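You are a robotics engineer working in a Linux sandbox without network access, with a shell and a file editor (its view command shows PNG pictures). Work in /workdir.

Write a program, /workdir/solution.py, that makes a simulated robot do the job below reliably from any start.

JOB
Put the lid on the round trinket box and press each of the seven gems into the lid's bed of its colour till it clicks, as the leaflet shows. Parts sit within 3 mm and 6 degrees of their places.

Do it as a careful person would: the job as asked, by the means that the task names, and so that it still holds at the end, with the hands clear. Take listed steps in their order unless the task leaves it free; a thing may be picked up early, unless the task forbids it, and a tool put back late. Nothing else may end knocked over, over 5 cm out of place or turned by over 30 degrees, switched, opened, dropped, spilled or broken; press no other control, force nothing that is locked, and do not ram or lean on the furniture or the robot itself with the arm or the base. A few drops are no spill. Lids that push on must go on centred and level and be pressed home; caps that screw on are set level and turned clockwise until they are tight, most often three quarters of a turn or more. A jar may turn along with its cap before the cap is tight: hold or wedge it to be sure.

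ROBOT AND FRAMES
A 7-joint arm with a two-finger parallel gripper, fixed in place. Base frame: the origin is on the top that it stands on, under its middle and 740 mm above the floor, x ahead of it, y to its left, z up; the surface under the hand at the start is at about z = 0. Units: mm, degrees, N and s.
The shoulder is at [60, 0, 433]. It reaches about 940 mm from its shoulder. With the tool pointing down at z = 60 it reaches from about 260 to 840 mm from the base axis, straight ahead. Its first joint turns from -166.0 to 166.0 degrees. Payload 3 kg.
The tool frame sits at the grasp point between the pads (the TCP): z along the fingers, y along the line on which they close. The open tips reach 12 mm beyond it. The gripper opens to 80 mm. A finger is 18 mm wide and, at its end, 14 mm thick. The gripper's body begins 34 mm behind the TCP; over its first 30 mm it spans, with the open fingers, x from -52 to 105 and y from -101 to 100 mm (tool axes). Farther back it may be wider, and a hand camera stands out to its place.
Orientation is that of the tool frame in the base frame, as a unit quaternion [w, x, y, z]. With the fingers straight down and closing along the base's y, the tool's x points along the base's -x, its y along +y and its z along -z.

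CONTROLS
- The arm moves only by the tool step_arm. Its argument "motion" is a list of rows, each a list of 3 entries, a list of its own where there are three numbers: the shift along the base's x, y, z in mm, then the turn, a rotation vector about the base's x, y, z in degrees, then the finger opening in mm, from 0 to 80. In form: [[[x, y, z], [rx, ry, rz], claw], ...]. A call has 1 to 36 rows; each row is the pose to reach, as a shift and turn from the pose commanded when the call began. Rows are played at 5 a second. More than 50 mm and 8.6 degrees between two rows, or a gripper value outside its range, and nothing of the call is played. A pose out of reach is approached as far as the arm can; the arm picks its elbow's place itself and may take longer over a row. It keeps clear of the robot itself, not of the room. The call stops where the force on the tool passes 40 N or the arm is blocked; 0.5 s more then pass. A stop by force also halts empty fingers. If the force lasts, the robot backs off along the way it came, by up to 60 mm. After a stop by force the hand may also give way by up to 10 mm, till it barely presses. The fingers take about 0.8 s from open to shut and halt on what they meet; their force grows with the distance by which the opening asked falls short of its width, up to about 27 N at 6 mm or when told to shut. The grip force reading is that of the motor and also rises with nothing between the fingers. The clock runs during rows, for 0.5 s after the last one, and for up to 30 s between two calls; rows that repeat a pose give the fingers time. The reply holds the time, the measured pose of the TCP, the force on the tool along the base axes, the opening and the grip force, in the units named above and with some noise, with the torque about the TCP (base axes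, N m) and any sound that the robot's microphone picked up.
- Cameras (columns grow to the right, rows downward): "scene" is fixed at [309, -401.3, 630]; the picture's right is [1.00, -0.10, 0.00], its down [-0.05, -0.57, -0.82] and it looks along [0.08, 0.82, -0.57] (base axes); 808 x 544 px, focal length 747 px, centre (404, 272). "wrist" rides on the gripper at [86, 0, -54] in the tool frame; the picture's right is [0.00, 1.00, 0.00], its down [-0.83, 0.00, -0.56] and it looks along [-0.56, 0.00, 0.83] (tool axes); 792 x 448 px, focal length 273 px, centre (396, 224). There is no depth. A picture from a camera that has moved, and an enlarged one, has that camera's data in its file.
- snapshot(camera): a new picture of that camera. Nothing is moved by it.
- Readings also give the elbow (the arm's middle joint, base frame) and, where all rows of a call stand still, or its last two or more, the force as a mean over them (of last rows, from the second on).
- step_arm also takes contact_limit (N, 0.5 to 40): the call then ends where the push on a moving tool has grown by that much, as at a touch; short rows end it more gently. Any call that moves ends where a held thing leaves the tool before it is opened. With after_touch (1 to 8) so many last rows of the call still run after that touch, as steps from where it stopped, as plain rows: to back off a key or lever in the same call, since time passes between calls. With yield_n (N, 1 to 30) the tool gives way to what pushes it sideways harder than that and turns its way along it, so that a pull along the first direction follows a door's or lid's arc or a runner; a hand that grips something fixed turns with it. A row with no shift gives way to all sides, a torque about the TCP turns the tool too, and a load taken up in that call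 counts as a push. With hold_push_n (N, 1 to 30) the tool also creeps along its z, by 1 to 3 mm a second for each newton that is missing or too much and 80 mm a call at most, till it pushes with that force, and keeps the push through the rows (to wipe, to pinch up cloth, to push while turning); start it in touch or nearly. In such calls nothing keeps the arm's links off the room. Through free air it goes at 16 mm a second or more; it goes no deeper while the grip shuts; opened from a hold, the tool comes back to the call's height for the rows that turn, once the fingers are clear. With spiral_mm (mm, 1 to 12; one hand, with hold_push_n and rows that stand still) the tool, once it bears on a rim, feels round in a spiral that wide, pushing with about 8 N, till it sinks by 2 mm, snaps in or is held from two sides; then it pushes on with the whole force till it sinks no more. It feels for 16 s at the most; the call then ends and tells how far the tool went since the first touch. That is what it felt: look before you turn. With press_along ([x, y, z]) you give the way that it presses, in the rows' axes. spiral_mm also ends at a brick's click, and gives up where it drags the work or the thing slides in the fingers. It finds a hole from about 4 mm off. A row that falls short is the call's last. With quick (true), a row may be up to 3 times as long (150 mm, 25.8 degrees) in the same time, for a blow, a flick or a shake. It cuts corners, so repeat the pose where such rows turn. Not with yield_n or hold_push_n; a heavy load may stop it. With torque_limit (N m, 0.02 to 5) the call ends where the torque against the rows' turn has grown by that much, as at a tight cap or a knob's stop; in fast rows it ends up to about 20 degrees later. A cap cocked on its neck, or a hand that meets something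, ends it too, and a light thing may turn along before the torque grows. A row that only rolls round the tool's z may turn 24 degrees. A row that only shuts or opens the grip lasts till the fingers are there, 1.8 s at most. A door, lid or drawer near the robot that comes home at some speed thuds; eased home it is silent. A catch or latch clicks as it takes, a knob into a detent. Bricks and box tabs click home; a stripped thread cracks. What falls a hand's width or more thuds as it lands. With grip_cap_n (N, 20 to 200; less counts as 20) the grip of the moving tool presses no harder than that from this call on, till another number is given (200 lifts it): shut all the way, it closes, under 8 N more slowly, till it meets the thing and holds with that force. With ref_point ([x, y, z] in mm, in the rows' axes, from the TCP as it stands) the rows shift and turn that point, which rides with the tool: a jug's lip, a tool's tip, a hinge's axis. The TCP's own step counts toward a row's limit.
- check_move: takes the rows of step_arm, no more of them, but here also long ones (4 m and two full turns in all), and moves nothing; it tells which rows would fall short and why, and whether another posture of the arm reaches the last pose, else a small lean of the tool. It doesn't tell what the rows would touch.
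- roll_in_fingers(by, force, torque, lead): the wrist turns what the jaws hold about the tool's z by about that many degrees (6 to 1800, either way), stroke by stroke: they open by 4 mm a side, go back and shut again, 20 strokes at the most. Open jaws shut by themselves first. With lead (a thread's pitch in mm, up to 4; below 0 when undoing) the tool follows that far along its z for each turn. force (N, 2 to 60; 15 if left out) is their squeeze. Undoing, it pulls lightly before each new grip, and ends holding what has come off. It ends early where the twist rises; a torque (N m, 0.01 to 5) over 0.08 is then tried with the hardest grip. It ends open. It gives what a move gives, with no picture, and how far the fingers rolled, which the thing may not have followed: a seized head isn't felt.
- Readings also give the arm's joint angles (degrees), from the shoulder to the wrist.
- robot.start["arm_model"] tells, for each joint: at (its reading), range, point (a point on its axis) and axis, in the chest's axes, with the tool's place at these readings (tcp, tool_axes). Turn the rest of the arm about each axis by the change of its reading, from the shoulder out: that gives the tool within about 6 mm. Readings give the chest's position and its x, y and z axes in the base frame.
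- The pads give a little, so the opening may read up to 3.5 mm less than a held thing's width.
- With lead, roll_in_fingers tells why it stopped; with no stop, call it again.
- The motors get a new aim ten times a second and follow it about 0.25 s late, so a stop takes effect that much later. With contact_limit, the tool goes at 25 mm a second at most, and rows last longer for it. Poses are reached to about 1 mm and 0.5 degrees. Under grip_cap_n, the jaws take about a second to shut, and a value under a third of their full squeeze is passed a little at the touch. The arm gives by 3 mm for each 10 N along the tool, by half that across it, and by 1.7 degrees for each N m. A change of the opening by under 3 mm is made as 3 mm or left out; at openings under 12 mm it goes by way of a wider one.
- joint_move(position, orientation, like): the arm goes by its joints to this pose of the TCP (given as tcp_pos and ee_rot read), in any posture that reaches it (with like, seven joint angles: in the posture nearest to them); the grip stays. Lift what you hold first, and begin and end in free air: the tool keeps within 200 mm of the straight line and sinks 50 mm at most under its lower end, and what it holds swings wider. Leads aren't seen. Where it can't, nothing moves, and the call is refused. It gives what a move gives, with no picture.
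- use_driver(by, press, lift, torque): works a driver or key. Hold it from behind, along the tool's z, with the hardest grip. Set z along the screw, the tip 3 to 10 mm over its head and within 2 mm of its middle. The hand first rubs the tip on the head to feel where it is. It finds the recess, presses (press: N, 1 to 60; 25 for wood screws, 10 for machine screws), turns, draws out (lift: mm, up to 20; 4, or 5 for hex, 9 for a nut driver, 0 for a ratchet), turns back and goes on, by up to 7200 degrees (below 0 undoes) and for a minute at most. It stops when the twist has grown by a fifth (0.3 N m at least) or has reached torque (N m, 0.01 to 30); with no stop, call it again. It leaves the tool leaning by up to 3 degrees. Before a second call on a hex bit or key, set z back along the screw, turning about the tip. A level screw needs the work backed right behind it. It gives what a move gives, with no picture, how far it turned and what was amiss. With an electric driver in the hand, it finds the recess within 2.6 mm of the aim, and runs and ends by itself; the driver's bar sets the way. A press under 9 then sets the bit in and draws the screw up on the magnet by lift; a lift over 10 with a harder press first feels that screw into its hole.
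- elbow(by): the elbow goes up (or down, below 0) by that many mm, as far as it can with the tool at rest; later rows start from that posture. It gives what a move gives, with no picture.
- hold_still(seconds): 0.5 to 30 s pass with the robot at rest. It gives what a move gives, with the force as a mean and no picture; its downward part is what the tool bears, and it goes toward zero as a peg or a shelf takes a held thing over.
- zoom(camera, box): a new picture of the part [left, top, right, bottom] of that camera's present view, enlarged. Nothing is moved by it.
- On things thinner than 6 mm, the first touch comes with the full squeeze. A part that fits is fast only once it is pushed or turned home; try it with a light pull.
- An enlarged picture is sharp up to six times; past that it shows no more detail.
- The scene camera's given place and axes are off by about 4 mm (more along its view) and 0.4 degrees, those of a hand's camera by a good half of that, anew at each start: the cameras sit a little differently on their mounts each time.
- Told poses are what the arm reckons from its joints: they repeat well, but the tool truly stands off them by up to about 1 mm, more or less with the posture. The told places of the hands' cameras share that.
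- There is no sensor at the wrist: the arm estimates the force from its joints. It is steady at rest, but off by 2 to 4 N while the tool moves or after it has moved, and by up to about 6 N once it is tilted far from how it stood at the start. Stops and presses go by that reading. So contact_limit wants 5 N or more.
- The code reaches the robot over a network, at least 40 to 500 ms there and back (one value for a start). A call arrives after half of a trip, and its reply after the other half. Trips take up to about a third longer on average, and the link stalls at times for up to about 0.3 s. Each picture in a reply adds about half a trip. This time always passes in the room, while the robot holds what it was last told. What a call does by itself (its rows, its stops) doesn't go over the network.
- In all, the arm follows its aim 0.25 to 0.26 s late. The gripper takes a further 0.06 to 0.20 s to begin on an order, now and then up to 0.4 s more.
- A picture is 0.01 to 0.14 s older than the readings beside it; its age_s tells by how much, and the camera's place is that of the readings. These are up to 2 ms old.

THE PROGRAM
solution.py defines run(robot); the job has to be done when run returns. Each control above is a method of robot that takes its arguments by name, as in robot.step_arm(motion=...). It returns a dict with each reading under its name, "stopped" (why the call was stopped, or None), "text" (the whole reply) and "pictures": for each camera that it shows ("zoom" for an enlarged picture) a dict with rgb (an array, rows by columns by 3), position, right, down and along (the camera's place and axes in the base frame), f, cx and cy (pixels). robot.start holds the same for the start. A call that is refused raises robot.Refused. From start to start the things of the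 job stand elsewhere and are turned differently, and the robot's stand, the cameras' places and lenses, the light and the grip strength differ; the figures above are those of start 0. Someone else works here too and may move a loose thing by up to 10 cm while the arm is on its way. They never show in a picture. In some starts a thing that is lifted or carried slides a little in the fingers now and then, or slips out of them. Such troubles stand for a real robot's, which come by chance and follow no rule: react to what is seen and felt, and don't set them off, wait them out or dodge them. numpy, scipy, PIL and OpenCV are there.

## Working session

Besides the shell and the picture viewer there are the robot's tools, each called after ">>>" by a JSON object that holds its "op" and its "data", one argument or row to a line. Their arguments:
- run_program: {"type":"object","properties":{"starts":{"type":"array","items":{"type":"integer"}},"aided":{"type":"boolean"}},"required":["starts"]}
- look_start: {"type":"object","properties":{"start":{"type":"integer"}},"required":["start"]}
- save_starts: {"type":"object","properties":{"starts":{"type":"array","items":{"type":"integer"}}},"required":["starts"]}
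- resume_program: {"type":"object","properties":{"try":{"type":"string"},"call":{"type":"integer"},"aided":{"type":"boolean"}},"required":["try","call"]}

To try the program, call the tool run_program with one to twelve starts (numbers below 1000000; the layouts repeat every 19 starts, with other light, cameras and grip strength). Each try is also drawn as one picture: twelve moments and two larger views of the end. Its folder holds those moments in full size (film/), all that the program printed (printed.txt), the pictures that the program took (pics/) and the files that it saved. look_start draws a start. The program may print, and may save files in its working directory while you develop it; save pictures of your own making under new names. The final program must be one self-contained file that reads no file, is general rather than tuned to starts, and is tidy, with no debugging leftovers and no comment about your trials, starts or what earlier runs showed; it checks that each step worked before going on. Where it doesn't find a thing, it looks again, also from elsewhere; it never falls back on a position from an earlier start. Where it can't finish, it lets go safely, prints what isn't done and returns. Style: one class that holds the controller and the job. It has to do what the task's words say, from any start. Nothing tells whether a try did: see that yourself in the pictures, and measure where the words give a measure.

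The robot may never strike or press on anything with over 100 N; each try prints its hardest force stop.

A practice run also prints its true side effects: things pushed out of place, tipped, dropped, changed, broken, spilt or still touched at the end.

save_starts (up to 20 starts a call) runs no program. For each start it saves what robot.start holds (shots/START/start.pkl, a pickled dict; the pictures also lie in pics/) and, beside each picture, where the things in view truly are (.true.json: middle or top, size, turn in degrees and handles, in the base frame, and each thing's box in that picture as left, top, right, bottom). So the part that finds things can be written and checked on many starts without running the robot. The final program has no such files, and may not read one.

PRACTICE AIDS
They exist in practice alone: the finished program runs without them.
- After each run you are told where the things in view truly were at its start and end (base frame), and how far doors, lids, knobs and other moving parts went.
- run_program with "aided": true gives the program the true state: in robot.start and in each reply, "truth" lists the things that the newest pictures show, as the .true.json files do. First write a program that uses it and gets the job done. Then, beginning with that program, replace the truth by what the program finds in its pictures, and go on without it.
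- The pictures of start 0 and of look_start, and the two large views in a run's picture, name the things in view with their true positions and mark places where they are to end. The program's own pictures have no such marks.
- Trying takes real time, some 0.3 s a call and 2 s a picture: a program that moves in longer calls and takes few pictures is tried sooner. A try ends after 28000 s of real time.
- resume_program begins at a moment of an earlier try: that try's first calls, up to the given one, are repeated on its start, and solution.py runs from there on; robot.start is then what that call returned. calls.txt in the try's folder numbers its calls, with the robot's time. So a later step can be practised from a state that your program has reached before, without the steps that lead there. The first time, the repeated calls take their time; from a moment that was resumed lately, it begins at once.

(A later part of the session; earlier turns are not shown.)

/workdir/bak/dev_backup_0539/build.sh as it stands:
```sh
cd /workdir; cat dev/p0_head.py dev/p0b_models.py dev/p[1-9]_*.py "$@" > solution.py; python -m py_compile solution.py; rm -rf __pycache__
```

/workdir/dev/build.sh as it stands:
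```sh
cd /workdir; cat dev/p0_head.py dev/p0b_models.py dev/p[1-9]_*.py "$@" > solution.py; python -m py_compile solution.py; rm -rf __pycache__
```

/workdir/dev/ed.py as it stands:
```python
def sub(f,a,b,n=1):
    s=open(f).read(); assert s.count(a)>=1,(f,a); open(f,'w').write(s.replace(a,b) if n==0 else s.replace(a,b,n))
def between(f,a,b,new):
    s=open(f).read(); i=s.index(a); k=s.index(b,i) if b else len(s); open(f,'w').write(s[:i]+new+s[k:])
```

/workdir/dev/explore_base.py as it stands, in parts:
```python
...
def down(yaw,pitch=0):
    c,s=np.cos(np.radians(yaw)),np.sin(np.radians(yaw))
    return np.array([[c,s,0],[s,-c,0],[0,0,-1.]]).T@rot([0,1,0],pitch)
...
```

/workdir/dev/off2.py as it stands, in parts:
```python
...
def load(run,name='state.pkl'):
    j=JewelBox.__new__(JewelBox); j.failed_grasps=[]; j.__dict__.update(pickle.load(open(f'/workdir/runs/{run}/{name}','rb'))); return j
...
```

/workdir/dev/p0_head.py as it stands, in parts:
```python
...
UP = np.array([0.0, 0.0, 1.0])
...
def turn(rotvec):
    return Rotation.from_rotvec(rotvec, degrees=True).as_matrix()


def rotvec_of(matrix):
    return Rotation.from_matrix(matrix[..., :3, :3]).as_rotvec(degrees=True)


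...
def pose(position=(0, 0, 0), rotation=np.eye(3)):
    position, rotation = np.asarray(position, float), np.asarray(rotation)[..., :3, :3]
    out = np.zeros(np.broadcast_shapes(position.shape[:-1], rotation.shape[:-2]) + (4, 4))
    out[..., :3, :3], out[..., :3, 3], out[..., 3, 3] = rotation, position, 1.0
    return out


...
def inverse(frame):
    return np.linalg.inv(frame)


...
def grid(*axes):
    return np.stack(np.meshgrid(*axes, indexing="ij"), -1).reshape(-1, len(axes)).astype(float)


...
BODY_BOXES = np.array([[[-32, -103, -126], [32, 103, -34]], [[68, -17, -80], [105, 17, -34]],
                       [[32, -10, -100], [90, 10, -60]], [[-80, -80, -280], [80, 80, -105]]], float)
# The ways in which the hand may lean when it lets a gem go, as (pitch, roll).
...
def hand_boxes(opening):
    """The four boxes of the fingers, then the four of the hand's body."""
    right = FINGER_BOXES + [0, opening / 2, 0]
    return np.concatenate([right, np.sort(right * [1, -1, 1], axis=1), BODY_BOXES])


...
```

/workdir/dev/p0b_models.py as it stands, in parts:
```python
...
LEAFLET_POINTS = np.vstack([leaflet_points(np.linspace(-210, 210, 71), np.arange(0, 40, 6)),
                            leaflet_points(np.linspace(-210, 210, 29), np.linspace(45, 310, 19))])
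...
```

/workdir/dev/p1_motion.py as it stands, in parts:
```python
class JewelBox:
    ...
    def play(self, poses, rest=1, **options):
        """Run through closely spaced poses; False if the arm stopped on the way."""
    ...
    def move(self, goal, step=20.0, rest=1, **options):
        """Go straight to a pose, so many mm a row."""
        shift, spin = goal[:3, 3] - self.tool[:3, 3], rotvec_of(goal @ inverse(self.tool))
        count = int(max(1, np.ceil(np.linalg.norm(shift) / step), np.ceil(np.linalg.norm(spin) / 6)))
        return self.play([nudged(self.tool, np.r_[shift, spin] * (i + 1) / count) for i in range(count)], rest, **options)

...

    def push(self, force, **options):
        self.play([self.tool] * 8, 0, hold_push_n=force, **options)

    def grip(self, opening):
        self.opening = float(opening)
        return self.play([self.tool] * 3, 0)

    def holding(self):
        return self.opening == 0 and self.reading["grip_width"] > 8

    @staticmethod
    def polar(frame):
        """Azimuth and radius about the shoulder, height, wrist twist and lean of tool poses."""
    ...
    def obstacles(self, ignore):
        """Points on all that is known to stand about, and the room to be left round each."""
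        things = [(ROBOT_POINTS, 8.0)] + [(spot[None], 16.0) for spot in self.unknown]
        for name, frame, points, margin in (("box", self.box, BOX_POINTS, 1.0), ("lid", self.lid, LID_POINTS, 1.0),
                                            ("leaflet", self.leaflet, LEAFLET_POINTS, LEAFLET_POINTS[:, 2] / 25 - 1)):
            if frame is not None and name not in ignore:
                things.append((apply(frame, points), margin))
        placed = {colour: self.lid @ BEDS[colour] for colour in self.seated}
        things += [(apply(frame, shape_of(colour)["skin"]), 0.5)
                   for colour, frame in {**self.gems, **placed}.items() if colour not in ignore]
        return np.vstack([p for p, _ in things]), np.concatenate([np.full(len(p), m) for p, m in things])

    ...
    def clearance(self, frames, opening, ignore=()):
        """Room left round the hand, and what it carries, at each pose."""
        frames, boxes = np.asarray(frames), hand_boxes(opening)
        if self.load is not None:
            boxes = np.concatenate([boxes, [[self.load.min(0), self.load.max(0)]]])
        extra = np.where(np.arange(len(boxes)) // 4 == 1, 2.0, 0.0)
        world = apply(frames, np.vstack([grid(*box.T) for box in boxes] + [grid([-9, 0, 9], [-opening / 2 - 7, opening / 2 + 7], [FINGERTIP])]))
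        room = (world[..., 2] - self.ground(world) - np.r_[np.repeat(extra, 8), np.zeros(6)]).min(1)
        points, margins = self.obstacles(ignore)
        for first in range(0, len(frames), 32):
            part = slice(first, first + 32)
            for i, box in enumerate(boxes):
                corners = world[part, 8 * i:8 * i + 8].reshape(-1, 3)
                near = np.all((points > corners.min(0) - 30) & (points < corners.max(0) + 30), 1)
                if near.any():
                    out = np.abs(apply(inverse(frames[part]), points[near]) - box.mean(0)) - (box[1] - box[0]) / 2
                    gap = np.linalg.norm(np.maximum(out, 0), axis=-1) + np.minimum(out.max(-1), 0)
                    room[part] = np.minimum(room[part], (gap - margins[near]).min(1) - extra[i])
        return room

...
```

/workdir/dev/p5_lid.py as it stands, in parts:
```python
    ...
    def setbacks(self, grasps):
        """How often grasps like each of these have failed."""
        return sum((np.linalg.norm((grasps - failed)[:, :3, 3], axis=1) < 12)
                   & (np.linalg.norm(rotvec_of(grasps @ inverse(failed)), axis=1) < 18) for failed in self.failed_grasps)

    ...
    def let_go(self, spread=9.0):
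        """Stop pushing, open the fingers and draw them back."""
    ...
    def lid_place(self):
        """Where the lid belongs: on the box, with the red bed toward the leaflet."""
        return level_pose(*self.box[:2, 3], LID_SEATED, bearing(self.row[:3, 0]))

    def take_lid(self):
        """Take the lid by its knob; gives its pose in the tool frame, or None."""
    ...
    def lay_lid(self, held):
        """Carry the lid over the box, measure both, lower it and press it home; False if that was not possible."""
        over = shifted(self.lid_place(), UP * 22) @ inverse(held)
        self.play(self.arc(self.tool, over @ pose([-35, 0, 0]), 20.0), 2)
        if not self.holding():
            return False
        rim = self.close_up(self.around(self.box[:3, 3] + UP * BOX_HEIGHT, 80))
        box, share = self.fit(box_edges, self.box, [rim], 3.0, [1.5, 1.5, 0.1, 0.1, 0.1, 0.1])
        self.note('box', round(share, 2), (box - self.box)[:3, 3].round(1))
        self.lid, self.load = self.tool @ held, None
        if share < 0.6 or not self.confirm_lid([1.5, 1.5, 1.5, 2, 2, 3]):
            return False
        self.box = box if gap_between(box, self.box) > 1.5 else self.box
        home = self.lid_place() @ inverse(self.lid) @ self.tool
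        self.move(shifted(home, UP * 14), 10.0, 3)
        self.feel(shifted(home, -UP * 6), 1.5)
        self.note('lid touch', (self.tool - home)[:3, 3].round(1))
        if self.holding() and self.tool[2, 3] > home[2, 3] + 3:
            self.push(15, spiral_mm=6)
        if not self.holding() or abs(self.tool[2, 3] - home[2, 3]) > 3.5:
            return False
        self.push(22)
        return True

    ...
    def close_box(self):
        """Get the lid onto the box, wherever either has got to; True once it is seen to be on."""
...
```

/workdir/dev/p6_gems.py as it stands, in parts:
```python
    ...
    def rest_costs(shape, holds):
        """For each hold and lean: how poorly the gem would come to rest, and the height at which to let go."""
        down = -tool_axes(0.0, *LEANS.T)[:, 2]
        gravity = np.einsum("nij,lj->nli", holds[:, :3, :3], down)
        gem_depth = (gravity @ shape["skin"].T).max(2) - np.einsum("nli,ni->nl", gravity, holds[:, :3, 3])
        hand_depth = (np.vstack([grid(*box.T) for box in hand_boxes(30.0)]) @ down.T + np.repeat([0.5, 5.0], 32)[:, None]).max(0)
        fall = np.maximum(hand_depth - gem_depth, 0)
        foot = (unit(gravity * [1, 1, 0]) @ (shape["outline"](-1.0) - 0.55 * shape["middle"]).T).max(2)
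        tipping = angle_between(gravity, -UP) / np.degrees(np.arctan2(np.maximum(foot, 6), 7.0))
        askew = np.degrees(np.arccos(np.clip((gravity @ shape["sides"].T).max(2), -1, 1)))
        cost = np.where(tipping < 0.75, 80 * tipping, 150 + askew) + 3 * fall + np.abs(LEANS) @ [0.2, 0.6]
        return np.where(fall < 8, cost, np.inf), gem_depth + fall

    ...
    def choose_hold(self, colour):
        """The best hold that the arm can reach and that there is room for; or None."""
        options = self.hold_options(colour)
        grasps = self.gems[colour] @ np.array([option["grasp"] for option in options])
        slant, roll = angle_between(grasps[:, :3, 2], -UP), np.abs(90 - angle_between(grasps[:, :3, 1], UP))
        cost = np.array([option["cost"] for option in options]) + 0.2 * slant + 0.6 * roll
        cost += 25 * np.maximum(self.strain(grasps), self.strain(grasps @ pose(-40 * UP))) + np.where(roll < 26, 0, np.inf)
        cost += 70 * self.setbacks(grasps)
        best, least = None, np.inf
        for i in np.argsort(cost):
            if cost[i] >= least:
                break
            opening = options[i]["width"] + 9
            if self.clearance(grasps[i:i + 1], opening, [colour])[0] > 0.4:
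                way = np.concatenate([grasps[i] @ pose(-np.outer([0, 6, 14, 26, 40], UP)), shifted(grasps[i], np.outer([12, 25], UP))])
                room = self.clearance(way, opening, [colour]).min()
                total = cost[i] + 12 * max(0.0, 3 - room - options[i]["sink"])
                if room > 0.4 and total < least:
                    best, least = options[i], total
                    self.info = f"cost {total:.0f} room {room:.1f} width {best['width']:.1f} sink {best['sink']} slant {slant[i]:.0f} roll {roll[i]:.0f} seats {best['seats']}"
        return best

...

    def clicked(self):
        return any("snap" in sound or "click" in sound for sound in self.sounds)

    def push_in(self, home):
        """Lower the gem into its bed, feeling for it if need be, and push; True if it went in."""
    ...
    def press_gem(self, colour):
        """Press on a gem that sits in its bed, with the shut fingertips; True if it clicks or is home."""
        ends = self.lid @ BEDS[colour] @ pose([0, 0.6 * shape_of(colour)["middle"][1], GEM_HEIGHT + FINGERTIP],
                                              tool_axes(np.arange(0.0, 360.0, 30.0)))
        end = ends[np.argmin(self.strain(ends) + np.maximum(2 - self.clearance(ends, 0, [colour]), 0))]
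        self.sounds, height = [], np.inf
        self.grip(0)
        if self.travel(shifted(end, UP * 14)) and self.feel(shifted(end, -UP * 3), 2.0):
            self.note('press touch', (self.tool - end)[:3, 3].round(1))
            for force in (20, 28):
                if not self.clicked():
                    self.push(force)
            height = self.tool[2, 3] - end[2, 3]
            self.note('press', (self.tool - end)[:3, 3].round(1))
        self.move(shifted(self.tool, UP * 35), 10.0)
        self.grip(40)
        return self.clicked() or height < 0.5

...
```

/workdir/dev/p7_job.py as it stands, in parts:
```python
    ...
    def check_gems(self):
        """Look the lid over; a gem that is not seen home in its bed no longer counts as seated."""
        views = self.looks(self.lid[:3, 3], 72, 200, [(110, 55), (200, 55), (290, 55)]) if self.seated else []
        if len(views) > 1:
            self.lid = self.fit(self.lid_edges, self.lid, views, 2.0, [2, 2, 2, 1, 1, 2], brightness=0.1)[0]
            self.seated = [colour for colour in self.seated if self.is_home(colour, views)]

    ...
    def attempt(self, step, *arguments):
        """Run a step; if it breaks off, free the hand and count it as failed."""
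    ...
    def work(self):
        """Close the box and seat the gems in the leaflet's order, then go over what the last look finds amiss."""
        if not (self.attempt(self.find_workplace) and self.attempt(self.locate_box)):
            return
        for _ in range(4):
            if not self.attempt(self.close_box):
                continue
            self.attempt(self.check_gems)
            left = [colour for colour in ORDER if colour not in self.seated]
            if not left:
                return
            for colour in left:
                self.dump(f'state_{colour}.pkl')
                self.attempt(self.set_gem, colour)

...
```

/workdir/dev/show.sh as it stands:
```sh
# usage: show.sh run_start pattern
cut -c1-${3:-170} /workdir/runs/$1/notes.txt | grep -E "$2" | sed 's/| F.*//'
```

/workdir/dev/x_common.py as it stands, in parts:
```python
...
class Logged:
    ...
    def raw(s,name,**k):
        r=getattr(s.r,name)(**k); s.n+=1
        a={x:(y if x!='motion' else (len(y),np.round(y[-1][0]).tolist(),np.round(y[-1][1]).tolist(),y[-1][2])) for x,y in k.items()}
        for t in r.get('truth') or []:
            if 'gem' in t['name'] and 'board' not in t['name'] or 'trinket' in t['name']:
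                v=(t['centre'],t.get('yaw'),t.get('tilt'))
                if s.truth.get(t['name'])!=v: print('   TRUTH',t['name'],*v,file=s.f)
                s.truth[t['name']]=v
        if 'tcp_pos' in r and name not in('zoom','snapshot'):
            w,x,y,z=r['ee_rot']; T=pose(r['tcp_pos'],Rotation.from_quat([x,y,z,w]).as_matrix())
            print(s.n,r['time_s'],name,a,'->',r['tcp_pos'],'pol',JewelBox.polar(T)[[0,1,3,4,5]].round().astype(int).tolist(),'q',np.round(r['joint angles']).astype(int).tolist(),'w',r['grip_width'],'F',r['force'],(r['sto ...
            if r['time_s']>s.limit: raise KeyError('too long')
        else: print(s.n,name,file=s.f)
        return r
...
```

View /workdir/view/m.png

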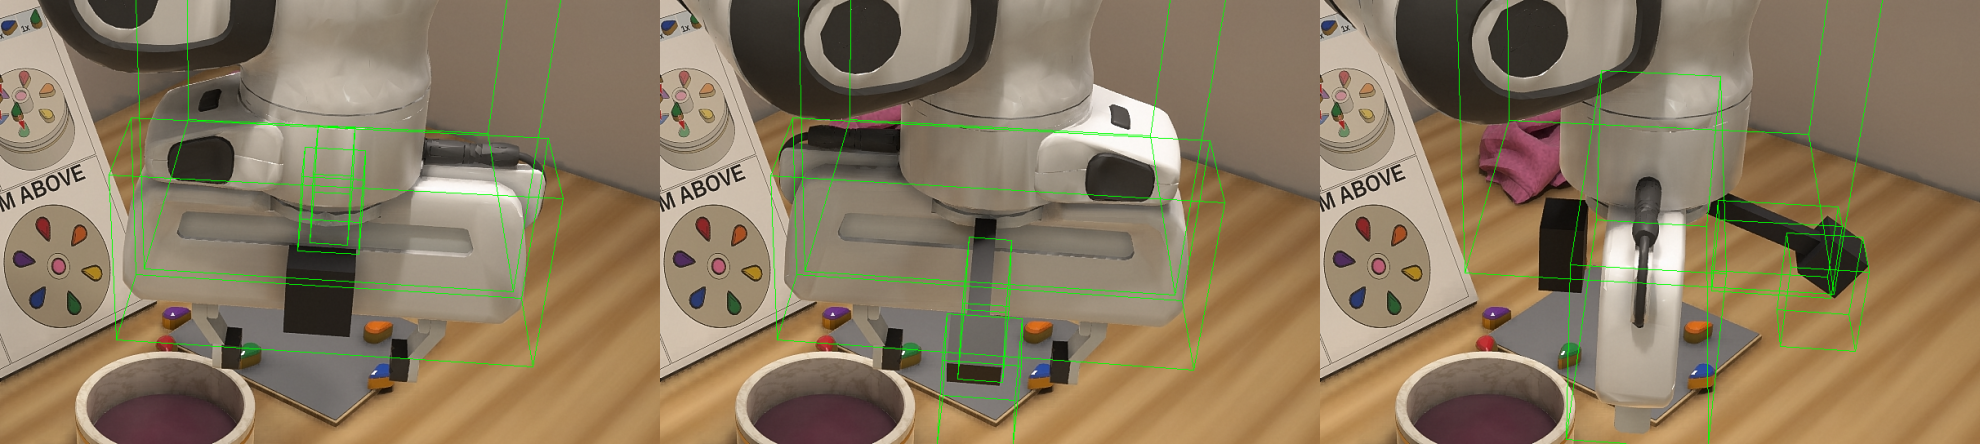

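```bash
cd /workdir; python - <<'E'
import sys; sys.path.insert(0,'dev')
from ed import *
sub('dev/p0_head.py',"""[[32, -10, -100], [90, 10, -60]], [[-80, -80, -280], [80, 80, -105]]], float)""","""[[32, -10, -100], [90, 10, -60]], [[-52, -19, -105], [-32, 19, -41]],
                       [[-80, -80, -280], [80, 80, -105]]], float)""")
sub('dev/p0_head.py','''"""The four boxes of the fingers, then the four of the hand's body."""''','''"""The four boxes of the fingers, then those of the hand's body."""''')
sub('dev/p1_motion.py','''        if self.load is not None:
            boxes = np.concatenate([boxes, [[self.load.min(0), self.load.max(0)]]])
        extra = np.where(np.arange(len(boxes)) // 4 == 1, 2.0, 0.0)
''','''        extra = np.where(np.arange(len(boxes)) < 4, 0.0, 2.0)
        if self.load is not None:
            boxes, extra = np.concatenate([boxes, [[self.load.min(0), self.load.max(0)]]]), np.r_[extra, 0.0]
''')
sub('dev/p6_gems.py',"""        hand_depth = (np.vstack([grid(*box.T) for box in hand_boxes(30.0)]) @ down.T + np.repeat([0.5, 5.0], 32)[:, None]).max(0)
""","""        hand_depth = np.max([(grid(*box.T) @ down.T).max(0) + (0.5 if i < 4 else 5.0) for i, box in enumerate(hand_boxes(30.0))], 0)
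""")
sub('dev/p1_motion.py',"LEAFLET_POINTS[:, 2] / 25 - 1","np.minimum(LEAFLET_POINTS[:, 2] / 16 - 1, 12)")
sub('dev/p6_gems.py',"        cost += 70 * self.setbacks(grasps)\n","        cost += np.where(self.setbacks(grasps) < 2, 70 * self.setbacks(grasps), np.inf)\n")
sub('dev/p5_lid.py','''        return sum((np.linalg.norm((grasps - failed)[:, :3, 3], axis=1) < 12)
                   & (np.linalg.norm(rotvec_of(grasps @ inverse(failed)), axis=1) < 18) for failed in self.failed_grasps)''',
'''        return sum((np.linalg.norm((grasps - failed)[:, :3, 3], axis=1) < 12)
                   & (np.linalg.norm(rotvec_of(grasps @ inverse(failed)), axis=1) < 18) for failed in self.failed_grasps)''')
sub('dev/p1_motion.py','''    def push(self, force, **options):
        self.play([self.tool] * 8, 0, hold_push_n=force, **options)
''','''    def push(self, force, **options):
        self.play([self.tool] * 8, 0, hold_push_n=force, **options)

    def press(self, *forces):
        """Push ever harder, up to a click."""
        for force in forces:
            if not self.clicked():
                self.push(force)

    def clicked(self):
        return any("snap" in sound or "click" in sound for sound in self.sounds)
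''')
sub('dev/p6_gems.py','''    def clicked(self):
        return any("snap" in sound or "click" in sound for sound in self.sounds)

''','')
sub('dev/p6_gems.py','''            for force in (20, 28):
                if not self.clicked():
                    self.push(force)
''','''            self.press(12, 20, 28)
''')
sub('dev/p5_lid.py',"        self.push(22)\n","        self.push(12)\n        self.push(22)\n")
open('dev/p5_lid.py','a').write('''
    def square_lid(self):
        """Turn the lid on the box till it faces as in the leaflet."""
        for _ in range(2):
            if abs(rotvec_of(self.lid_place() @ inverse(self.lid))[2]) < 2.5:
                return
            held = self.take_lid()
            if held is not None:
                self.move(self.lid @ pose(rotation=turn(UP * rotvec_of(self.lid_place() @ inverse(self.lid)))) @ held, rest=3)
            self.let_go(28.0)
            self.close_box()
''')
sub('dev/p7_job.py','''            self.attempt(self.check_gems)
''','''            self.attempt(self.check_gems if self.seated else self.square_lid)
''')
sub('dev/p7_job.py'," (290, 55)]) if self.seated else []"," (290, 55)])")
sub('dev/x_common.py',"if 'gem' in t['name'] and 'board' not in t['name'] or 'trinket' in t['name']:","if 'centre' in t:")
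E
cat runs/026_start*/notes.txt | grep recognised | grep -v False | awk '{c=$4; for(i=1;i<=NF;i++) if($i=="purity") p=$(i+1); for(i=1;i<=NF;i++) if($i=="low") s=$(i+2); print c,p,s}' | sort | awk '{if(!($1 in n)||$2<m[$1])m[$1]=$2; if(!($1 in n)||$3<q[$1])q[$1]=$3; n[$1]++} END{for(c in n) print c,n[c],"min purity",m[c],"min share",q[c]}'
cat runs/026_start*/notes.txt | grep is_home | sed 's/| F.*//; s/\[ */[/g' | awk '{print $4,$5,$6,$7,$8,$9}' | sort -k3 -n | head -8
cat runs/026_start*/notes.txt | grep is_home | python -c "
import sys,re,numpy as np
A=np.array([[float(x) for x in re.findall(r'\[([^\]]*)\]',l)[1].split()] for l in sys.stdin]); print(len(A),np.sort(np.linalg.norm(A,axis=1))[-8:],A.mean(0),A.std(0))"
for s in 4 6 7 9 10 13 14 15 16; do echo "== $s: holds $(grep -c ' == ' runs/026_start$s/notes.txt) rounds $(grep -c 'lid at' runs/026_start$s/notes.txt)"; sh dev/show.sh 026_start$s "left the tool|missed|stroke|None$|in hand 0\.[0-4]|confirm_... 0\.[0-4]|confirm_gem [a-z]+ 0\.[0-4]|press|REACH|reach" 130; done
```

```text
orange 20 min purity 0.86 min share 0.78
purple 25 min purity 0.64 min share 0.79
red 43 min purity 0.89 min share 0.83
yellow 12 min purity 0.99 min share 0.79
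pink 19 min purity 0.52 min share 0.81
green 18 min purity 0.74 min share 0.87
blue 19 min purity 0.93 min share 0.79
blue blue 0.63 [0. 0.1 0.4]
green green 0.63 [-0.2 -0. 0.1]
green green 0.63 [-0.2 0.1 0.1]
green green 0.64 [-0. -0.1 -0.2]
yellow yellow 0.65 [-0. -0.1 0.
blue blue 0.66 [0.2 0. 0.
green green 0.66 [-0.1 0. -0.1]
red red 0.67 [0.2 -0.1 -0.2]
90 [0.71414284 0.8        0.80622577 0.82462113 0.90553851 0.91104336
 0.91104336 1.00498756] [ 0.04       -0.01555556  0.13333333] [0.14282857 0.14446154 0.31867782]
== 4: holds 12 rounds 3
[220 #110] missed [-0.3 -0.3  4.6] 
== 6: holds 11 rounds 3
== 7: holds 13 rounds 3
[209 #110] press touch [-0.4 -0.8  0.9] 
[211 #111] press [-0.2 -0.9 -0.2] 
[222 #116] confirm_gem orange 0.01 [ 0.  -0.1 -0. ] 
[394 #208] STOP [-108. -504.   93.] ['stopped in row 3: the held thing left the tool; the commanded pose is now the measured one']
== 9: holds 9 rounds 3
== 10: holds 9 rounds 3
== 13: holds 13 rounds 3
[83 #41] STOP [ 190. -354.  212.] ['out of reach, approached as far as the arm can: row 6 (row 6: joint 5, 6 at its end (1 is at t
[466 #216] press touch [0.  0.1 2.8] 
[468 #217] press [ 0.7 -0.9  0.6] 
[486 #226] STOP [ 147. -605.  107.] ['stopped in row 5: the held thing left the tool; the commanded pose is now the measured one']
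[547 #253] STOP [  18. -532.   43.] ['stopped in row 13: the held thing left the tool; the commanded pose is now the measured one'
[644 #299] STOP [ 236. -498.  128.] ['stopped in row 5: the held thing left the tool; the commanded pose is now the measured one']
== 14: holds 8 rounds 3
== 15: holds 9 rounds 3
== 16: holds 9 rounds 3
```

```bash
cd /workdir; sh dev/build.sh dev/x_common.py; cp dev/p*.py bak/; cat > dev/sum.sh <<'E'
# usage: sum.sh run_prefix
cd /workdir
for d in runs/$1_start*; do r=${d#runs/}; echo "== $r: holds $(grep -c ' == ' $d/notes.txt) lid looks $(grep -c 'lid at' $d/notes.txt) t $(tail -1 $d/notes.txt | cut -d' ' -f1) $(tail -1 $d/printed.txt | cut -c1-90)"; sh dev/show.sh $r "left the tool|missed|stroke [0-9]|[0-9] None|in hand 0\.[0-4]|confirm_... 0\.[0-4]|confirm_gem [a-z]+ 0\.[0-4]|press touch|reach|its limit" 120; grep "TRUTH.*leaflet" $d/log.txt | sed -n '1p;$p' | uniq | awk 'NR==1{a=$0} NR==2{print a; print}'; done
E
```

```text
(no output)
```

>>> {"op": "run_program", "data": {
  "starts": [0,1,2,3,5,11,12,17,18,27],
  "aided": true
}}

```text
start 0: the program ran to its end; ended at 837 s after 435 calls; force stops 0; side effects: none; picture: runs/029_start0/film.png
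truly, at the start (base frame, mm): round trinket box middle [364.0, 350.0, 25.0], turned 45.0 degrees; trinket box lid middle [208.0, 197.0, 26.0], turned 50.0 degrees; red teardrop gem middle [375.0, 476.0, 9.0], turned 2.0 degrees; orange teardrop gem middle [554.0, 481.0, 14.0], turned 164.0 degrees; yellow teardrop gem middle [527.0, 528.0, 14.0], turned 165.0 degrees; green teardrop gem middle [440.0, 456.0, 14.0], turned 138.0 degrees; blue teardrop gem middle [543.0, 419.0, 14.0], turned -180.0 degrees; purple teardrop gem middle [386.0, 528.0, 8.0], turned 45.0 degrees; round pink gem middle [468.0, 612.0, 9.0], turned 42.0 degrees; gem board middle [491.0, 492.0, 3.0], turned 45.0 degrees
truly, at the end (base frame, mm): round trinket box middle [364.0, 351.0, 25.0], turned 45.0 degrees; trinket box lid middle [363.0, 350.0, 63.0], turned 44.0 degrees; red teardrop gem middle [334.0, 381.0, 64.0], turned 44.0 degrees; orange teardrop gem middle [374.0, 393.0, 64.0], turned 44.0 degrees; yellow teardrop gem middle [406.0, 360.0, 64.0], turned 44.0 degrees; green teardrop gem middle [393.0, 320.0, 64.0], turned 43.0 degrees; blue teardrop gem middle [353.0, 308.0, 64.0], turned 44.0 degrees; purple teardrop gem middle [321.0, 341.0, 64.0], turned 44.0 degrees; round pink gem middle [363.0, 350.0, 86.0], turned -178.0 degrees; jewelled box leaflet middle [147.0, 512.0, 133.0], turned 40.0 degrees; gem board middle [493.0, 491.0, 3.0], turned 45.0 degrees; lid board middle [208.0, 197.0, 3.0], turned 50.0 degrees
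The lid is on and all seven gems are in their beds.

start 1: the program ran to its end; ended at 1536 s after 805 calls; force stops 0; side effects: none; picture: runs/029_start1/film.png
truly, at the start (base frame, mm): round trinket box middle [190.0, -455.0, 25.0], turned -90.0 degrees; trinket box lid middle [208.0, -245.0, 26.0], turned -72.0 degrees; red teardrop gem middle [136.0, -716.0, 14.0], turned -109.0 degrees; orange teardrop gem middle [201.0, -594.0, 14.0], turned -30.0 degrees; yellow teardrop gem middle [239.0, -687.0, 14.0], turned 158.0 degrees; green teardrop gem middle [200.0, -642.0, 14.0], turned -42.0 degrees; blue teardrop gem middle [310.0, -589.0, 8.0], turned -50.0 degrees; purple teardrop gem middle [136.0, -605.0, 14.0], turned 10.0 degrees; round pink gem middle [255.0, -741.0, 9.0], turned 170.0 degrees; jewelled box leaflet middle [436.0, -442.0, 133.0], turned -91.0 degrees; lid board middle [208.0, -245.0, 3.0], turned -72.0 degrees; gem board middle [200.0, -645.0, 3.0], turned -90.0 degrees
truly, at the end (base frame, mm): round trinket box middle [190.0, -455.0, 25.0], turned -90.0 degrees; trinket box lid middle [189.0, -455.0, 63.0], turned -89.0 degrees; red teardrop gem middle [127.0, -766.0, 8.0], turned 47.0 degrees; orange teardrop gem middle [213.0, -492.0, 64.0], turned -89.0 degrees; yellow teardrop gem middle [167.0, -493.0, 64.0], turned -90.0 degrees; green teardrop gem middle [147.0, -456.0, 64.0], turned -91.0 degrees; blue teardrop gem middle [166.0, -419.0, 64.0], turned -90.0 degrees; purple teardrop gem middle [212.0, -418.0, 64.0], turned -90.0 degrees; round pink gem middle [189.0, -455.0, 86.0], turned 120.0 degrees; gem board middle [200.0, -645.0, 3.0], turned -90.0 degrees; pink t-shirt middle [463.0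, -911.0, 26.0], its own corners (two of the hem, then the upper outer ends) [[480.0, -918.0, 1.0], [446.0, -860.0, 1.0], [424.0, -824.0, 5.0], [529.0, -984.0, 1.0]], the middle of its top edge [462.0, -796.0, 1.0], 24% lying open; jewelled box leaflet middle [436.0, -442.0, 133.0], turned -91.0 degrees
Not done: the red gem is not in its bed.

start 2: the program ran to its end; ended at 414 s after 239 calls; force stops 0; side effects: none; picture: runs/029_start2/film.png
truly, at the start (base frame, mm): round trinket box middle [190.0, -405.0, 25.0], turned -90.0 degrees; trinket box lid middle [192.0, -208.0, 26.0], turned -96.0 degrees; red teardrop gem middle [255.0, -595.0, 14.0], turned -90.0 degrees; orange teardrop gem middle [201.0, -544.0, 14.0], turned -30.0 degrees; yellow teardrop gem middle [184.0, -648.0, 14.0], turned 105.0 degrees; green teardrop gem middle [116.0, -551.0, 14.0], turned -156.0 degrees; blue teardrop gem middle [284.0, -508.0, 11.0], turned -163.0 degrees; purple teardrop gem middle [243.0, -662.0, 14.0], turned -17.0 degrees; round pink gem middle [118.0, -634.0, 14.0], turned 41.0 degrees; jewelled box leaflet middle [482.0, -394.0, 133.0], turned -85.0 degrees; lid board middle [192.0, -208.0, 3.0], turned -96.0 degrees
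truly, at the end (base frame, mm): round trinket box middle [190.0, -406.0, 25.0], turned -90.0 degrees; trinket box lid middle [190.0, -406.0, 63.0], turned -90.0 degrees; red teardrop gem middle [232.0, -406.0, 64.0], turned -90.0 degrees; orange teardrop gem middle [213.0, -443.0, 64.0], turned -91.0 degrees; yellow teardrop gem middle [167.0, -443.0, 64.0], turned -91.0 degrees; green teardrop gem middle [147.0, -406.0, 64.0], turned -91.0 degrees; blue teardrop gem middle [167.0, -369.0, 64.0], turned -88.0 degrees; purple teardrop gem middle [213.0, -369.0, 64.0], turned -91.0 degrees; round pink gem middle [190.0, -406.0, 86.0], turned 42.0 degrees; jewelled box leaflet middle [482.0, -394.0, 133.0], turned -85.0 degrees; gem board middle [200.0, -595.0, 3.0], turned -90.0 degrees; lid board middle [192.0, -208.0, 3.0], turned -96.0 degrees
The lid is on and all seven gems are in their beds.

start 3: the program ran to its end; ended at 675 s after 371 calls; force stops 0; side effects: none; picture: runs/029_start3/film.png
truly, at the start (base frame, mm): round trinket box middle [190.0, -455.0, 25.0], turned -90.0 degrees; trinket box lid middle [194.0, -230.0, 26.0], turned -96.0 degrees; red teardrop gem middle [282.0, -674.0, 14.0], turned 96.0 degrees; orange teardrop gem middle [215.0, -582.0, 14.0], turned -72.0 degrees; yellow teardrop gem middle [162.0, -597.0, 14.0], turned -165.0 degrees; green teardrop gem middle [260.0, -617.0, 14.0], turned -44.0 degrees; blue teardrop gem middle [125.0, -597.0, 14.0], turned 83.0 degrees; purple teardrop gem middle [135.0, -712.0, 14.0], turned 44.0 degrees; round pink gem middle [120.0, -671.0, 14.0], turned 170.0 degrees; lid board middle [194.0, -230.0, 3.0], turned -96.0 degrees
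truly, at the end (base frame, mm): round trinket box middle [191.0, -455.0, 25.0], turned -90.0 degrees; trinket box lid middle [191.0, -455.0, 63.0], turned -90.0 degrees; red teardrop gem middle [234.0, -455.0, 64.0], turned -90.0 degrees; orange teardrop gem middle [214.0, -492.0, 64.0], turned -91.0 degrees; yellow teardrop gem middle [168.0, -492.0, 64.0], turned -91.0 degrees; green teardrop gem middle [149.0, -455.0, 64.0], turned -91.0 degrees; blue teardrop gem middle [169.0, -417.0, 64.0], turned -90.0 degrees; purple teardrop gem middle [214.0, -417.0, 64.0], turned -90.0 degrees; round pink gem middle [191.0, -455.0, 86.0], turned 171.0 degrees; jewelled box leaflet middle [459.0, -418.0, 133.0], turned -91.0 degrees; gem board middle [202.0, -645.0, 3.0], turned -90.0 degrees; lid board middle [194.0, -230.0, 3.0], turned -96.0 degrees
The lid is on and all seven gems are in their beds.

start 5: the program ran to its end; ended at 491 s after 246 calls; force stops 0; side effects: none; picture: runs/029_start5/film.png
truly, at the start (base frame, mm): round trinket box middle [240.0, -405.0, 25.0], turned -90.0 degrees; trinket box lid middle [250.0, -151.0, 26.0], turned -101.0 degrees; red teardrop gem middle [300.0, -558.0, 14.0], turned -81.0 degrees; orange teardrop gem middle [322.0, -646.0, 14.0], turned 63.0 degrees; yellow teardrop gem middle [244.0, -685.0, 9.0], turned 19.0 degrees; green teardrop gem middle [206.0, -644.0, 14.0], turned 111.0 degrees; blue teardrop gem middle [164.0, -655.0, 14.0], turned -163.0 degrees; purple teardrop gem middle [339.0, -596.0, 14.0], turned -16.0 degrees; round pink gem middle [185.0, -574.0, 14.0], turned -147.0 degrees
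truly, at the end (base frame, mm): round trinket box middle [241.0, -405.0, 25.0], turned -91.0 degrees; trinket box lid middle [240.0, -405.0, 63.0], turned -91.0 degrees; red teardrop gem middle [283.0, -406.0, 64.0], turned -92.0 degrees; orange teardrop gem middle [263.0, -443.0, 64.0], turned -91.0 degrees; yellow teardrop gem middle [217.0, -442.0, 64.0], turned -92.0 degrees; green teardrop gem middle [198.0, -405.0, 64.0], turned -91.0 degrees; blue teardrop gem middle [218.0, -368.0, 64.0], turned -89.0 degrees; purple teardrop gem middle [264.0, -368.0, 64.0], turned -91.0 degrees; round pink gem middle [240.0, -405.0, 86.0], turned -135.0 degrees; gem board middle [250.0, -595.0, 3.0], turned -90.0 degrees; jewelled box leaflet middle [507.0, -415.0, 133.0], turned -92.0 degrees; lid board middle [250.0, -151.0, 3.0], turned -101.0 degrees
The lid is on and all seven gems are in their beds.

start 11: the program ran to its end; ended at 531 s after 282 calls; force stops 0; side effects: none; picture: runs/029_start11/film.png
truly, at the start (base frame, mm): round trinket box middle [293.0, 421.0, 25.0], turned 45.0 degrees; trinket box lid middle [142.0, 284.0, 26.0], turned 34.0 degrees; red teardrop gem middle [482.0, 623.0, 12.0], turned -52.0 degrees; orange teardrop gem middle [413.0, 695.0, 8.0], turned 25.0 degrees; yellow teardrop gem middle [408.0, 510.0, 14.0], turned -142.0 degrees; green teardrop gem middle [415.0, 572.0, 14.0], turned 39.0 degrees; blue teardrop gem middle [291.0, 568.0, 8.0], turned 60.0 degrees; purple teardrop gem middle [545.0, 539.0, 8.0], turned 23.0 degrees; round pink gem middle [438.0, 492.0, 14.0], turned -15.0 degrees; gem board middle [421.0, 562.0, 3.0], turned 45.0 degrees; lid board middle [142.0, 284.0, 3.0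], turned 34.0 degrees; jewelled box leaflet middle [89.0, 601.0, 133.0], turned 51.0 degrees
truly, at the end (base frame, mm): round trinket box middle [294.0, 422.0, 25.0], turned 45.0 degrees; trinket box lid middle [294.0, 422.0, 63.0], turned 43.0 degrees; red teardrop gem middle [265.0, 453.0, 64.0], turned 43.0 degrees; orange teardrop gem middle [306.0, 464.0, 64.0], turned 43.0 degrees; yellow teardrop gem middle [337.0, 431.0, 64.0], turned 44.0 degrees; green teardrop gem middle [323.0, 391.0, 64.0], turned 43.0 degrees; blue teardrop gem middle [282.0, 380.0, 64.0], turned 42.0 degrees; purple teardrop gem middle [251.0, 414.0, 64.0], turned 43.0 degrees; round pink gem middle [294.0, 422.0, 86.0], turned -14.0 degrees; gem board middle [421.0, 562.0, 3.0], turned 45.0 degrees; lid board middle [142.0, 284.0, 3.0], turned 34.0 degrees; jewelled box leaflet middle [89.0, 601.0, 133.0], turned 51.0 degrees
The lid is on and all seven gems are in their beds.

start 12: the program ran to its end; ended at 657 s after 346 calls; force stops 0; side effects: none; picture: runs/029_start12/film.png
truly, at the start (base frame, mm): round trinket box middle [448.0, 182.0, 25.0], turned 3.0 degrees; trinket box lid middle [223.0, 141.0, 26.0], turned 18.0 degrees; red teardrop gem middle [691.0, 61.0, 14.0], turned -20.0 degrees; orange teardrop gem middle [603.0, 103.0, 14.0], turned -177.0 degrees; yellow teardrop gem middle [632.0, 236.0, 14.0], turned -14.0 degrees; green teardrop gem middle [644.0, 188.0, 14.0], turned -12.0 degrees; blue teardrop gem middle [622.0, 51.0, 8.0], turned 114.0 degrees; purple teardrop gem middle [586.0, 166.0, 14.0], turned -158.0 degrees; round pink gem middle [733.0, 110.0, 11.0], turned 85.0 degrees
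truly, at the end (base frame, mm): round trinket box middle [449.0, 182.0, 25.0], turned 3.0 degrees; trinket box lid middle [448.0, 182.0, 63.0], turned 1.0 degrees; red teardrop gem middle [448.0, 224.0, 64.0], turned 1.0 degrees; orange teardrop gem middle [485.0, 205.0, 64.0], turned 1.0 degrees; yellow teardrop gem middle [486.0, 160.0, 64.0], turned 1.0 degrees; green teardrop gem middle [449.0, 140.0, 64.0], turned 1.0 degrees; blue teardrop gem middle [412.0, 159.0, 64.0], turned 1.0 degrees; purple teardrop gem middle [411.0, 204.0, 64.0], turned 1.0 degrees; round pink gem middle [448.0, 182.0, 86.0], turned -52.0 degrees; jewelled box leaflet middle [450.0, 407.0, 133.0], turned -4.0 degrees; gem board middle [645.0, 150.0, 3.0], turned 0.0 degrees; lid board middle [223.0, 141.0, 3.0], turned 18.0 degrees
The lid is on and all seven gems are in their beds.

start 17: the program ran to its end; ended at 614 s after 338 calls; force stops 1, the hardest at 40 N; side effects: none; picture: runs/029_start17/film.png
truly, at the start (base frame, mm): round trinket box middle [126.0, -437.0, 25.0], turned -80.0 degrees; trinket box lid middle [106.0, -226.0, 26.0], turned -80.0 degrees; red teardrop gem middle [3.0, -623.0, 8.0], turned 164.0 degrees; orange teardrop gem middle [205.0, -575.0, 8.0], turned 109.0 degrees; yellow teardrop gem middle [49.0, -601.0, 14.0], turned 27.0 degrees; green teardrop gem middle [169.0, -645.0, 14.0], turned -60.0 degrees; blue teardrop gem middle [144.0, -718.0, 14.0], turned 162.0 degrees; purple teardrop gem middle [59.0, -694.0, 14.0], turned 152.0 degrees; round pink gem middle [104.0, -649.0, 14.0], turned 167.0 degrees; jewelled box leaflet middle [347.0, -442.0, 133.0], turned -93.0 degrees; gem board middle [100.0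, -645.0, 3.0], turned -90.0 degrees; lid board middle [106.0, -226.0, 3.0], turned -80.0 degrees
truly, at the end (base frame, mm): round trinket box middle [127.0, -438.0, 25.0], turned -80.0 degrees; trinket box lid middle [126.0, -437.0, 63.0], turned -90.0 degrees; red teardrop gem middle [169.0, -437.0, 64.0], turned -90.0 degrees; orange teardrop gem middle [150.0, -474.0, 64.0], turned -90.0 degrees; yellow teardrop gem middle [104.0, -474.0, 64.0], turned -89.0 degrees; green teardrop gem middle [84.0, -437.0, 64.0], turned -90.0 degrees; blue teardrop gem middle [103.0, -400.0, 64.0], turned -89.0 degrees; purple teardrop gem middle [149.0, -400.0, 64.0], turned -90.0 degrees; round pink gem middle [126.0, -437.0, 86.0], turned 168.0 degrees; jewelled box leaflet middle [347.0, -442.0, 133.0], turned -93.0 degrees; gem board middle [101.0, -645.0, 3.0], turned -90.0 degrees; lid board middle [106.0, -226.0, 3.0], turned -80.0 degrees
The lid is on and all seven gems are in their beds.

start 18: the program ran to its end; ended at 598 s after 324 calls; force stops 0; side effects: none; picture: runs/029_start18/film.png
truly, at the start (base frame, mm): round trinket box middle [223.0, 491.0, 25.0], turned 45.0 degrees; trinket box lid middle [46.0, 336.0, 26.0], turned 47.0 degrees; red teardrop gem middle [234.0, 611.0, 7.0], turned -18.0 degrees; orange teardrop gem middle [332.0, 583.0, 14.0], turned 128.0 degrees; yellow teardrop gem middle [419.0, 660.0, 14.0], turned -148.0 degrees; green teardrop gem middle [422.0, 601.0, 14.0], turned -141.0 degrees; blue teardrop gem middle [290.0, 612.0, 14.0], turned 179.0 degrees; purple teardrop gem middle [277.0, 716.0, 8.0], turned -150.0 degrees; round pink gem middle [383.0, 679.0, 14.0], turned 131.0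 degrees
truly, at the end (base frame, mm): round trinket box middle [223.0, 492.0, 25.0], turned 45.0 degrees; trinket box lid middle [222.0, 492.0, 63.0], turned 44.0 degrees; red teardrop gem middle [192.0, 522.0, 64.0], turned 44.0 degrees; orange teardrop gem middle [232.0, 534.0, 64.0], turned 43.0 degrees; yellow teardrop gem middle [264.0, 501.0, 64.0], turned 44.0 degrees; green teardrop gem middle [251.0, 462.0, 64.0], turned 45.0 degrees; blue teardrop gem middle [211.0, 450.0, 64.0], turned 45.0 degrees; purple teardrop gem middle [179.0, 482.0, 64.0], turned 45.0 degrees; round pink gem middle [222.0, 492.0, 86.0], turned 130.0 degrees; gem board middle [350.0, 633.0, 3.0], turned 45.0 degrees; jewelled box leaflet middle [61.0, 714.0, 133.0], turned 38.0 degrees; lid board middle [46.0, 336.0, 3.0], turned 47.0 degrees
The lid is on and all seven gems are in their beds.

start 27: the program ran to its end; ended at 660 s after 365 calls; force stops 0; side effects: none; picture: runs/029_start27/film.png
truly, at the start (base frame, mm): round trinket box middle [360.0, -263.0, 25.0], turned -43.0 degrees; trinket box lid middle [202.0, -133.0, 26.0], turned -49.0 degrees; red teardrop gem middle [544.0, -376.0, 14.0], turned 0.0 degrees; orange teardrop gem middle [463.0, -413.0, 14.0], turned -37.0 degrees; yellow teardrop gem middle [485.0, -507.0, 14.0], turned 49.0 degrees; green teardrop gem middle [607.0, -396.0, 11.0], turned -24.0 degrees; blue teardrop gem middle [500.0, -403.0, 14.0], turned -45.0 degrees; purple teardrop gem middle [538.0, -438.0, 14.0], turned 165.0 degrees; round pink gem middle [426.0, -445.0, 14.0], turned -115.0 degrees; jewelled box leaflet middle [572.0, -133.0, 133.0], turned -52.0 degrees; lid board middle [202.0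, -133.0, 3.0], turned -49.0 degrees
truly, at the end (base frame, mm): round trinket box middle [360.0, -264.0, 25.0], turned -43.0 degrees; trinket box lid middle [360.0, -264.0, 63.0], turned -45.0 degrees; red teardrop gem middle [390.0, -234.0, 64.0], turned -46.0 degrees; orange teardrop gem middle [402.0, -274.0, 64.0], turned -45.0 degrees; yellow teardrop gem middle [370.0, -307.0, 64.0], turned -45.0 degrees; green teardrop gem middle [330.0, -294.0, 64.0], turned -45.0 degrees; blue teardrop gem middle [317.0, -254.0, 64.0], turned -45.0 degrees; purple teardrop gem middle [350.0, -222.0, 64.0], turned -46.0 degrees; round pink gem middle [360.0, -264.0, 86.0], turned -127.0 degrees; gem board middle [491.0, -421.0, 3.0], turned -45.0 degrees; jewelled box leaflet middle [572.0, -133.0, 133.0], turned -52.0 degrees; lid board middle [202.0, -133.0, 3.0], turned -49.0 degrees
The lid is on and all seven gems are in their beds.
```

```bash
cd /workdir; sh dev/sum.sh 029
```

```text
== 029_start0: holds 16 lid looks 5 t [835 The lid is on and all seven gems are in their beds.
[299 #162] == red [374.5 475.7   9.5] tilt 19 low 0.6 None 
[302 #163] stroke 6 [406. 470.  24.] [-30.   8.   0.] [ 51. -13.   2.] 
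[332 #175] == red [361.9 481.1   7.9] tilt 0 low 0.4 None 
[336 #176] stroke 6 [393. 483.  22.] [-31.   0.   0.] [20. -9. -5.] 
[385 #197] STOP [403. 438.  88.] ['stopped in row 7: the held thing left the tool; the commanded pose is now the measure
[449 #230] missed [3.1 3.9 8. ] 
[480 #246] STOP [509. 298.  69.] ['stopped in row 19: the held thing left the tool; the commanded pose is now the measur
[719 #371] STOP [534. 417.  43.] ['stopped in row 11: the held thing left the tool; the commanded pose is now the measur
   TRUTH jewelled box leaflet [149.0, 505.0, 133.0] 38.0 0
   TRUTH jewelled box leaflet [147.0, 512.0, 133.0] 40.0 0
== 029_start1: holds 13 lid looks 5 t [1533 Not done: the red gem is not in its bed.
[224 #125] STOP [ 146. -706.  106.] ['stopped in row 4: the held thing left the tool; the commanded pose is now the meas
[479 #254] STOP [ 131. -606.  113.] ['stopped in row 4: the held thing left the tool; the commanded pose is now the meas
[721 #382] STOP [ 134. -668.   44.] ['stopped in row 8: the held thing left the tool; the commanded pose is now the meas
== 029_start11: holds 11 lid looks 3 t [529 The lid is on and all seven gems are in their beds.
== 029_start12: holds 13 lid looks 3 t [655 The lid is on and all seven gems are in their beds.
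[217 #115] press touch [ 0.1 -0.2  3.4] 
[257 #136] press touch [0.7 0.3 1.8] 
[305 #162] STOP [507. 209. 107.] ['stopped in row 15: the held thing left the tool; the commanded pose is now the measur
[353 #189] == red [545.6 268.4   6.7] tilt 90 low 0.2 None 
[356 #190] stroke 6 [516. 259.  23.] [31.  0.  0.] [15. -5. 12.] 
== 029_start17: holds 12 lid looks 4 t [613 The lid is on and all seven gems are in their beds.
[55 #31] confirm_lid 0.49 [ 0.9  0.2 -2.2] [ 2.5  3.3 -0.3] 
[434 #239] STOP [ 133. -584.  106.] ['stopped in row 7: the held thing left the tool; the commanded pose is now the meas
[519 #285] STOP [-110. -499.   25.] ['stopped in row 3: the force on the tool passed its limit at 40 N (the readings are
== 029_start18: holds 12 lid looks 3 t [596 The lid is on and all seven gems are in their beds.
[339 #182] STOP [406. 394.  38.] ['stopped in row 22: the held thing left the tool; the commanded pose is now the measur
[389 #210] STOP [409. 445.  39.] ['stopped in row 5: the held thing left the tool; the commanded pose is now the measure
== 029_start2: holds 8 lid looks 3 t [412 The lid is on and all seven gems are in their beds.
== 029_start27: holds 13 lid looks 4 t [658 The lid is on and all seven gems are in their beds.
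[275 #152] STOP [ 472. -302.  106.] ['stopped in row 8: the held thing left the tool; the commanded pose is now the meas
[448 #243] confirm_gem green 0.25 [ 1.4 -0.2  0. ] 
[476 #256] STOP [ 285. -480.   51.] ['stopped in row 19: the held thing left the tool; the commanded pose is now the mea
[579 #316] STOP [ 404. -367.  129.] ['stopped in row 9: the held thing left the tool; the commanded pose is now the meas
== 029_start3: holds 13 lid looks 4 t [673 The lid is on and all seven gems are in their beds.
[52 #32] STOP [ 193. -276.   87.] ['stopped in row 6: the held thing left the tool; the commanded pose is now the measur
[204 #117] STOP [ 163. -562.  107.] ['stopped in row 7: the held thing left the tool; the commanded pose is now the meas
[277 #156] press touch [0.1 0.4 1.6] 
[325 #183] STOP [ 278. -674.  104.] ['stopped in row 3: the held thing left the tool; the commanded pose is now the meas
[392 #215] STOP [ 192. -568.  120.] ['stopped in row 14: the held thing left the tool; the commanded pose is now the mea
[443 #243] STOP [  59. -555.   58.] ['stopped in row 17: the held thing left the tool; the commanded pose is now the mea
[496 #271] STOP [  13. -541.   40.] ['stopped in row 5: the held thing left the tool; the commanded pose is now the meas
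== 029_start5: holds 8 lid looks 3 t [489 The lid is on and all seven gems are in their beds.
```

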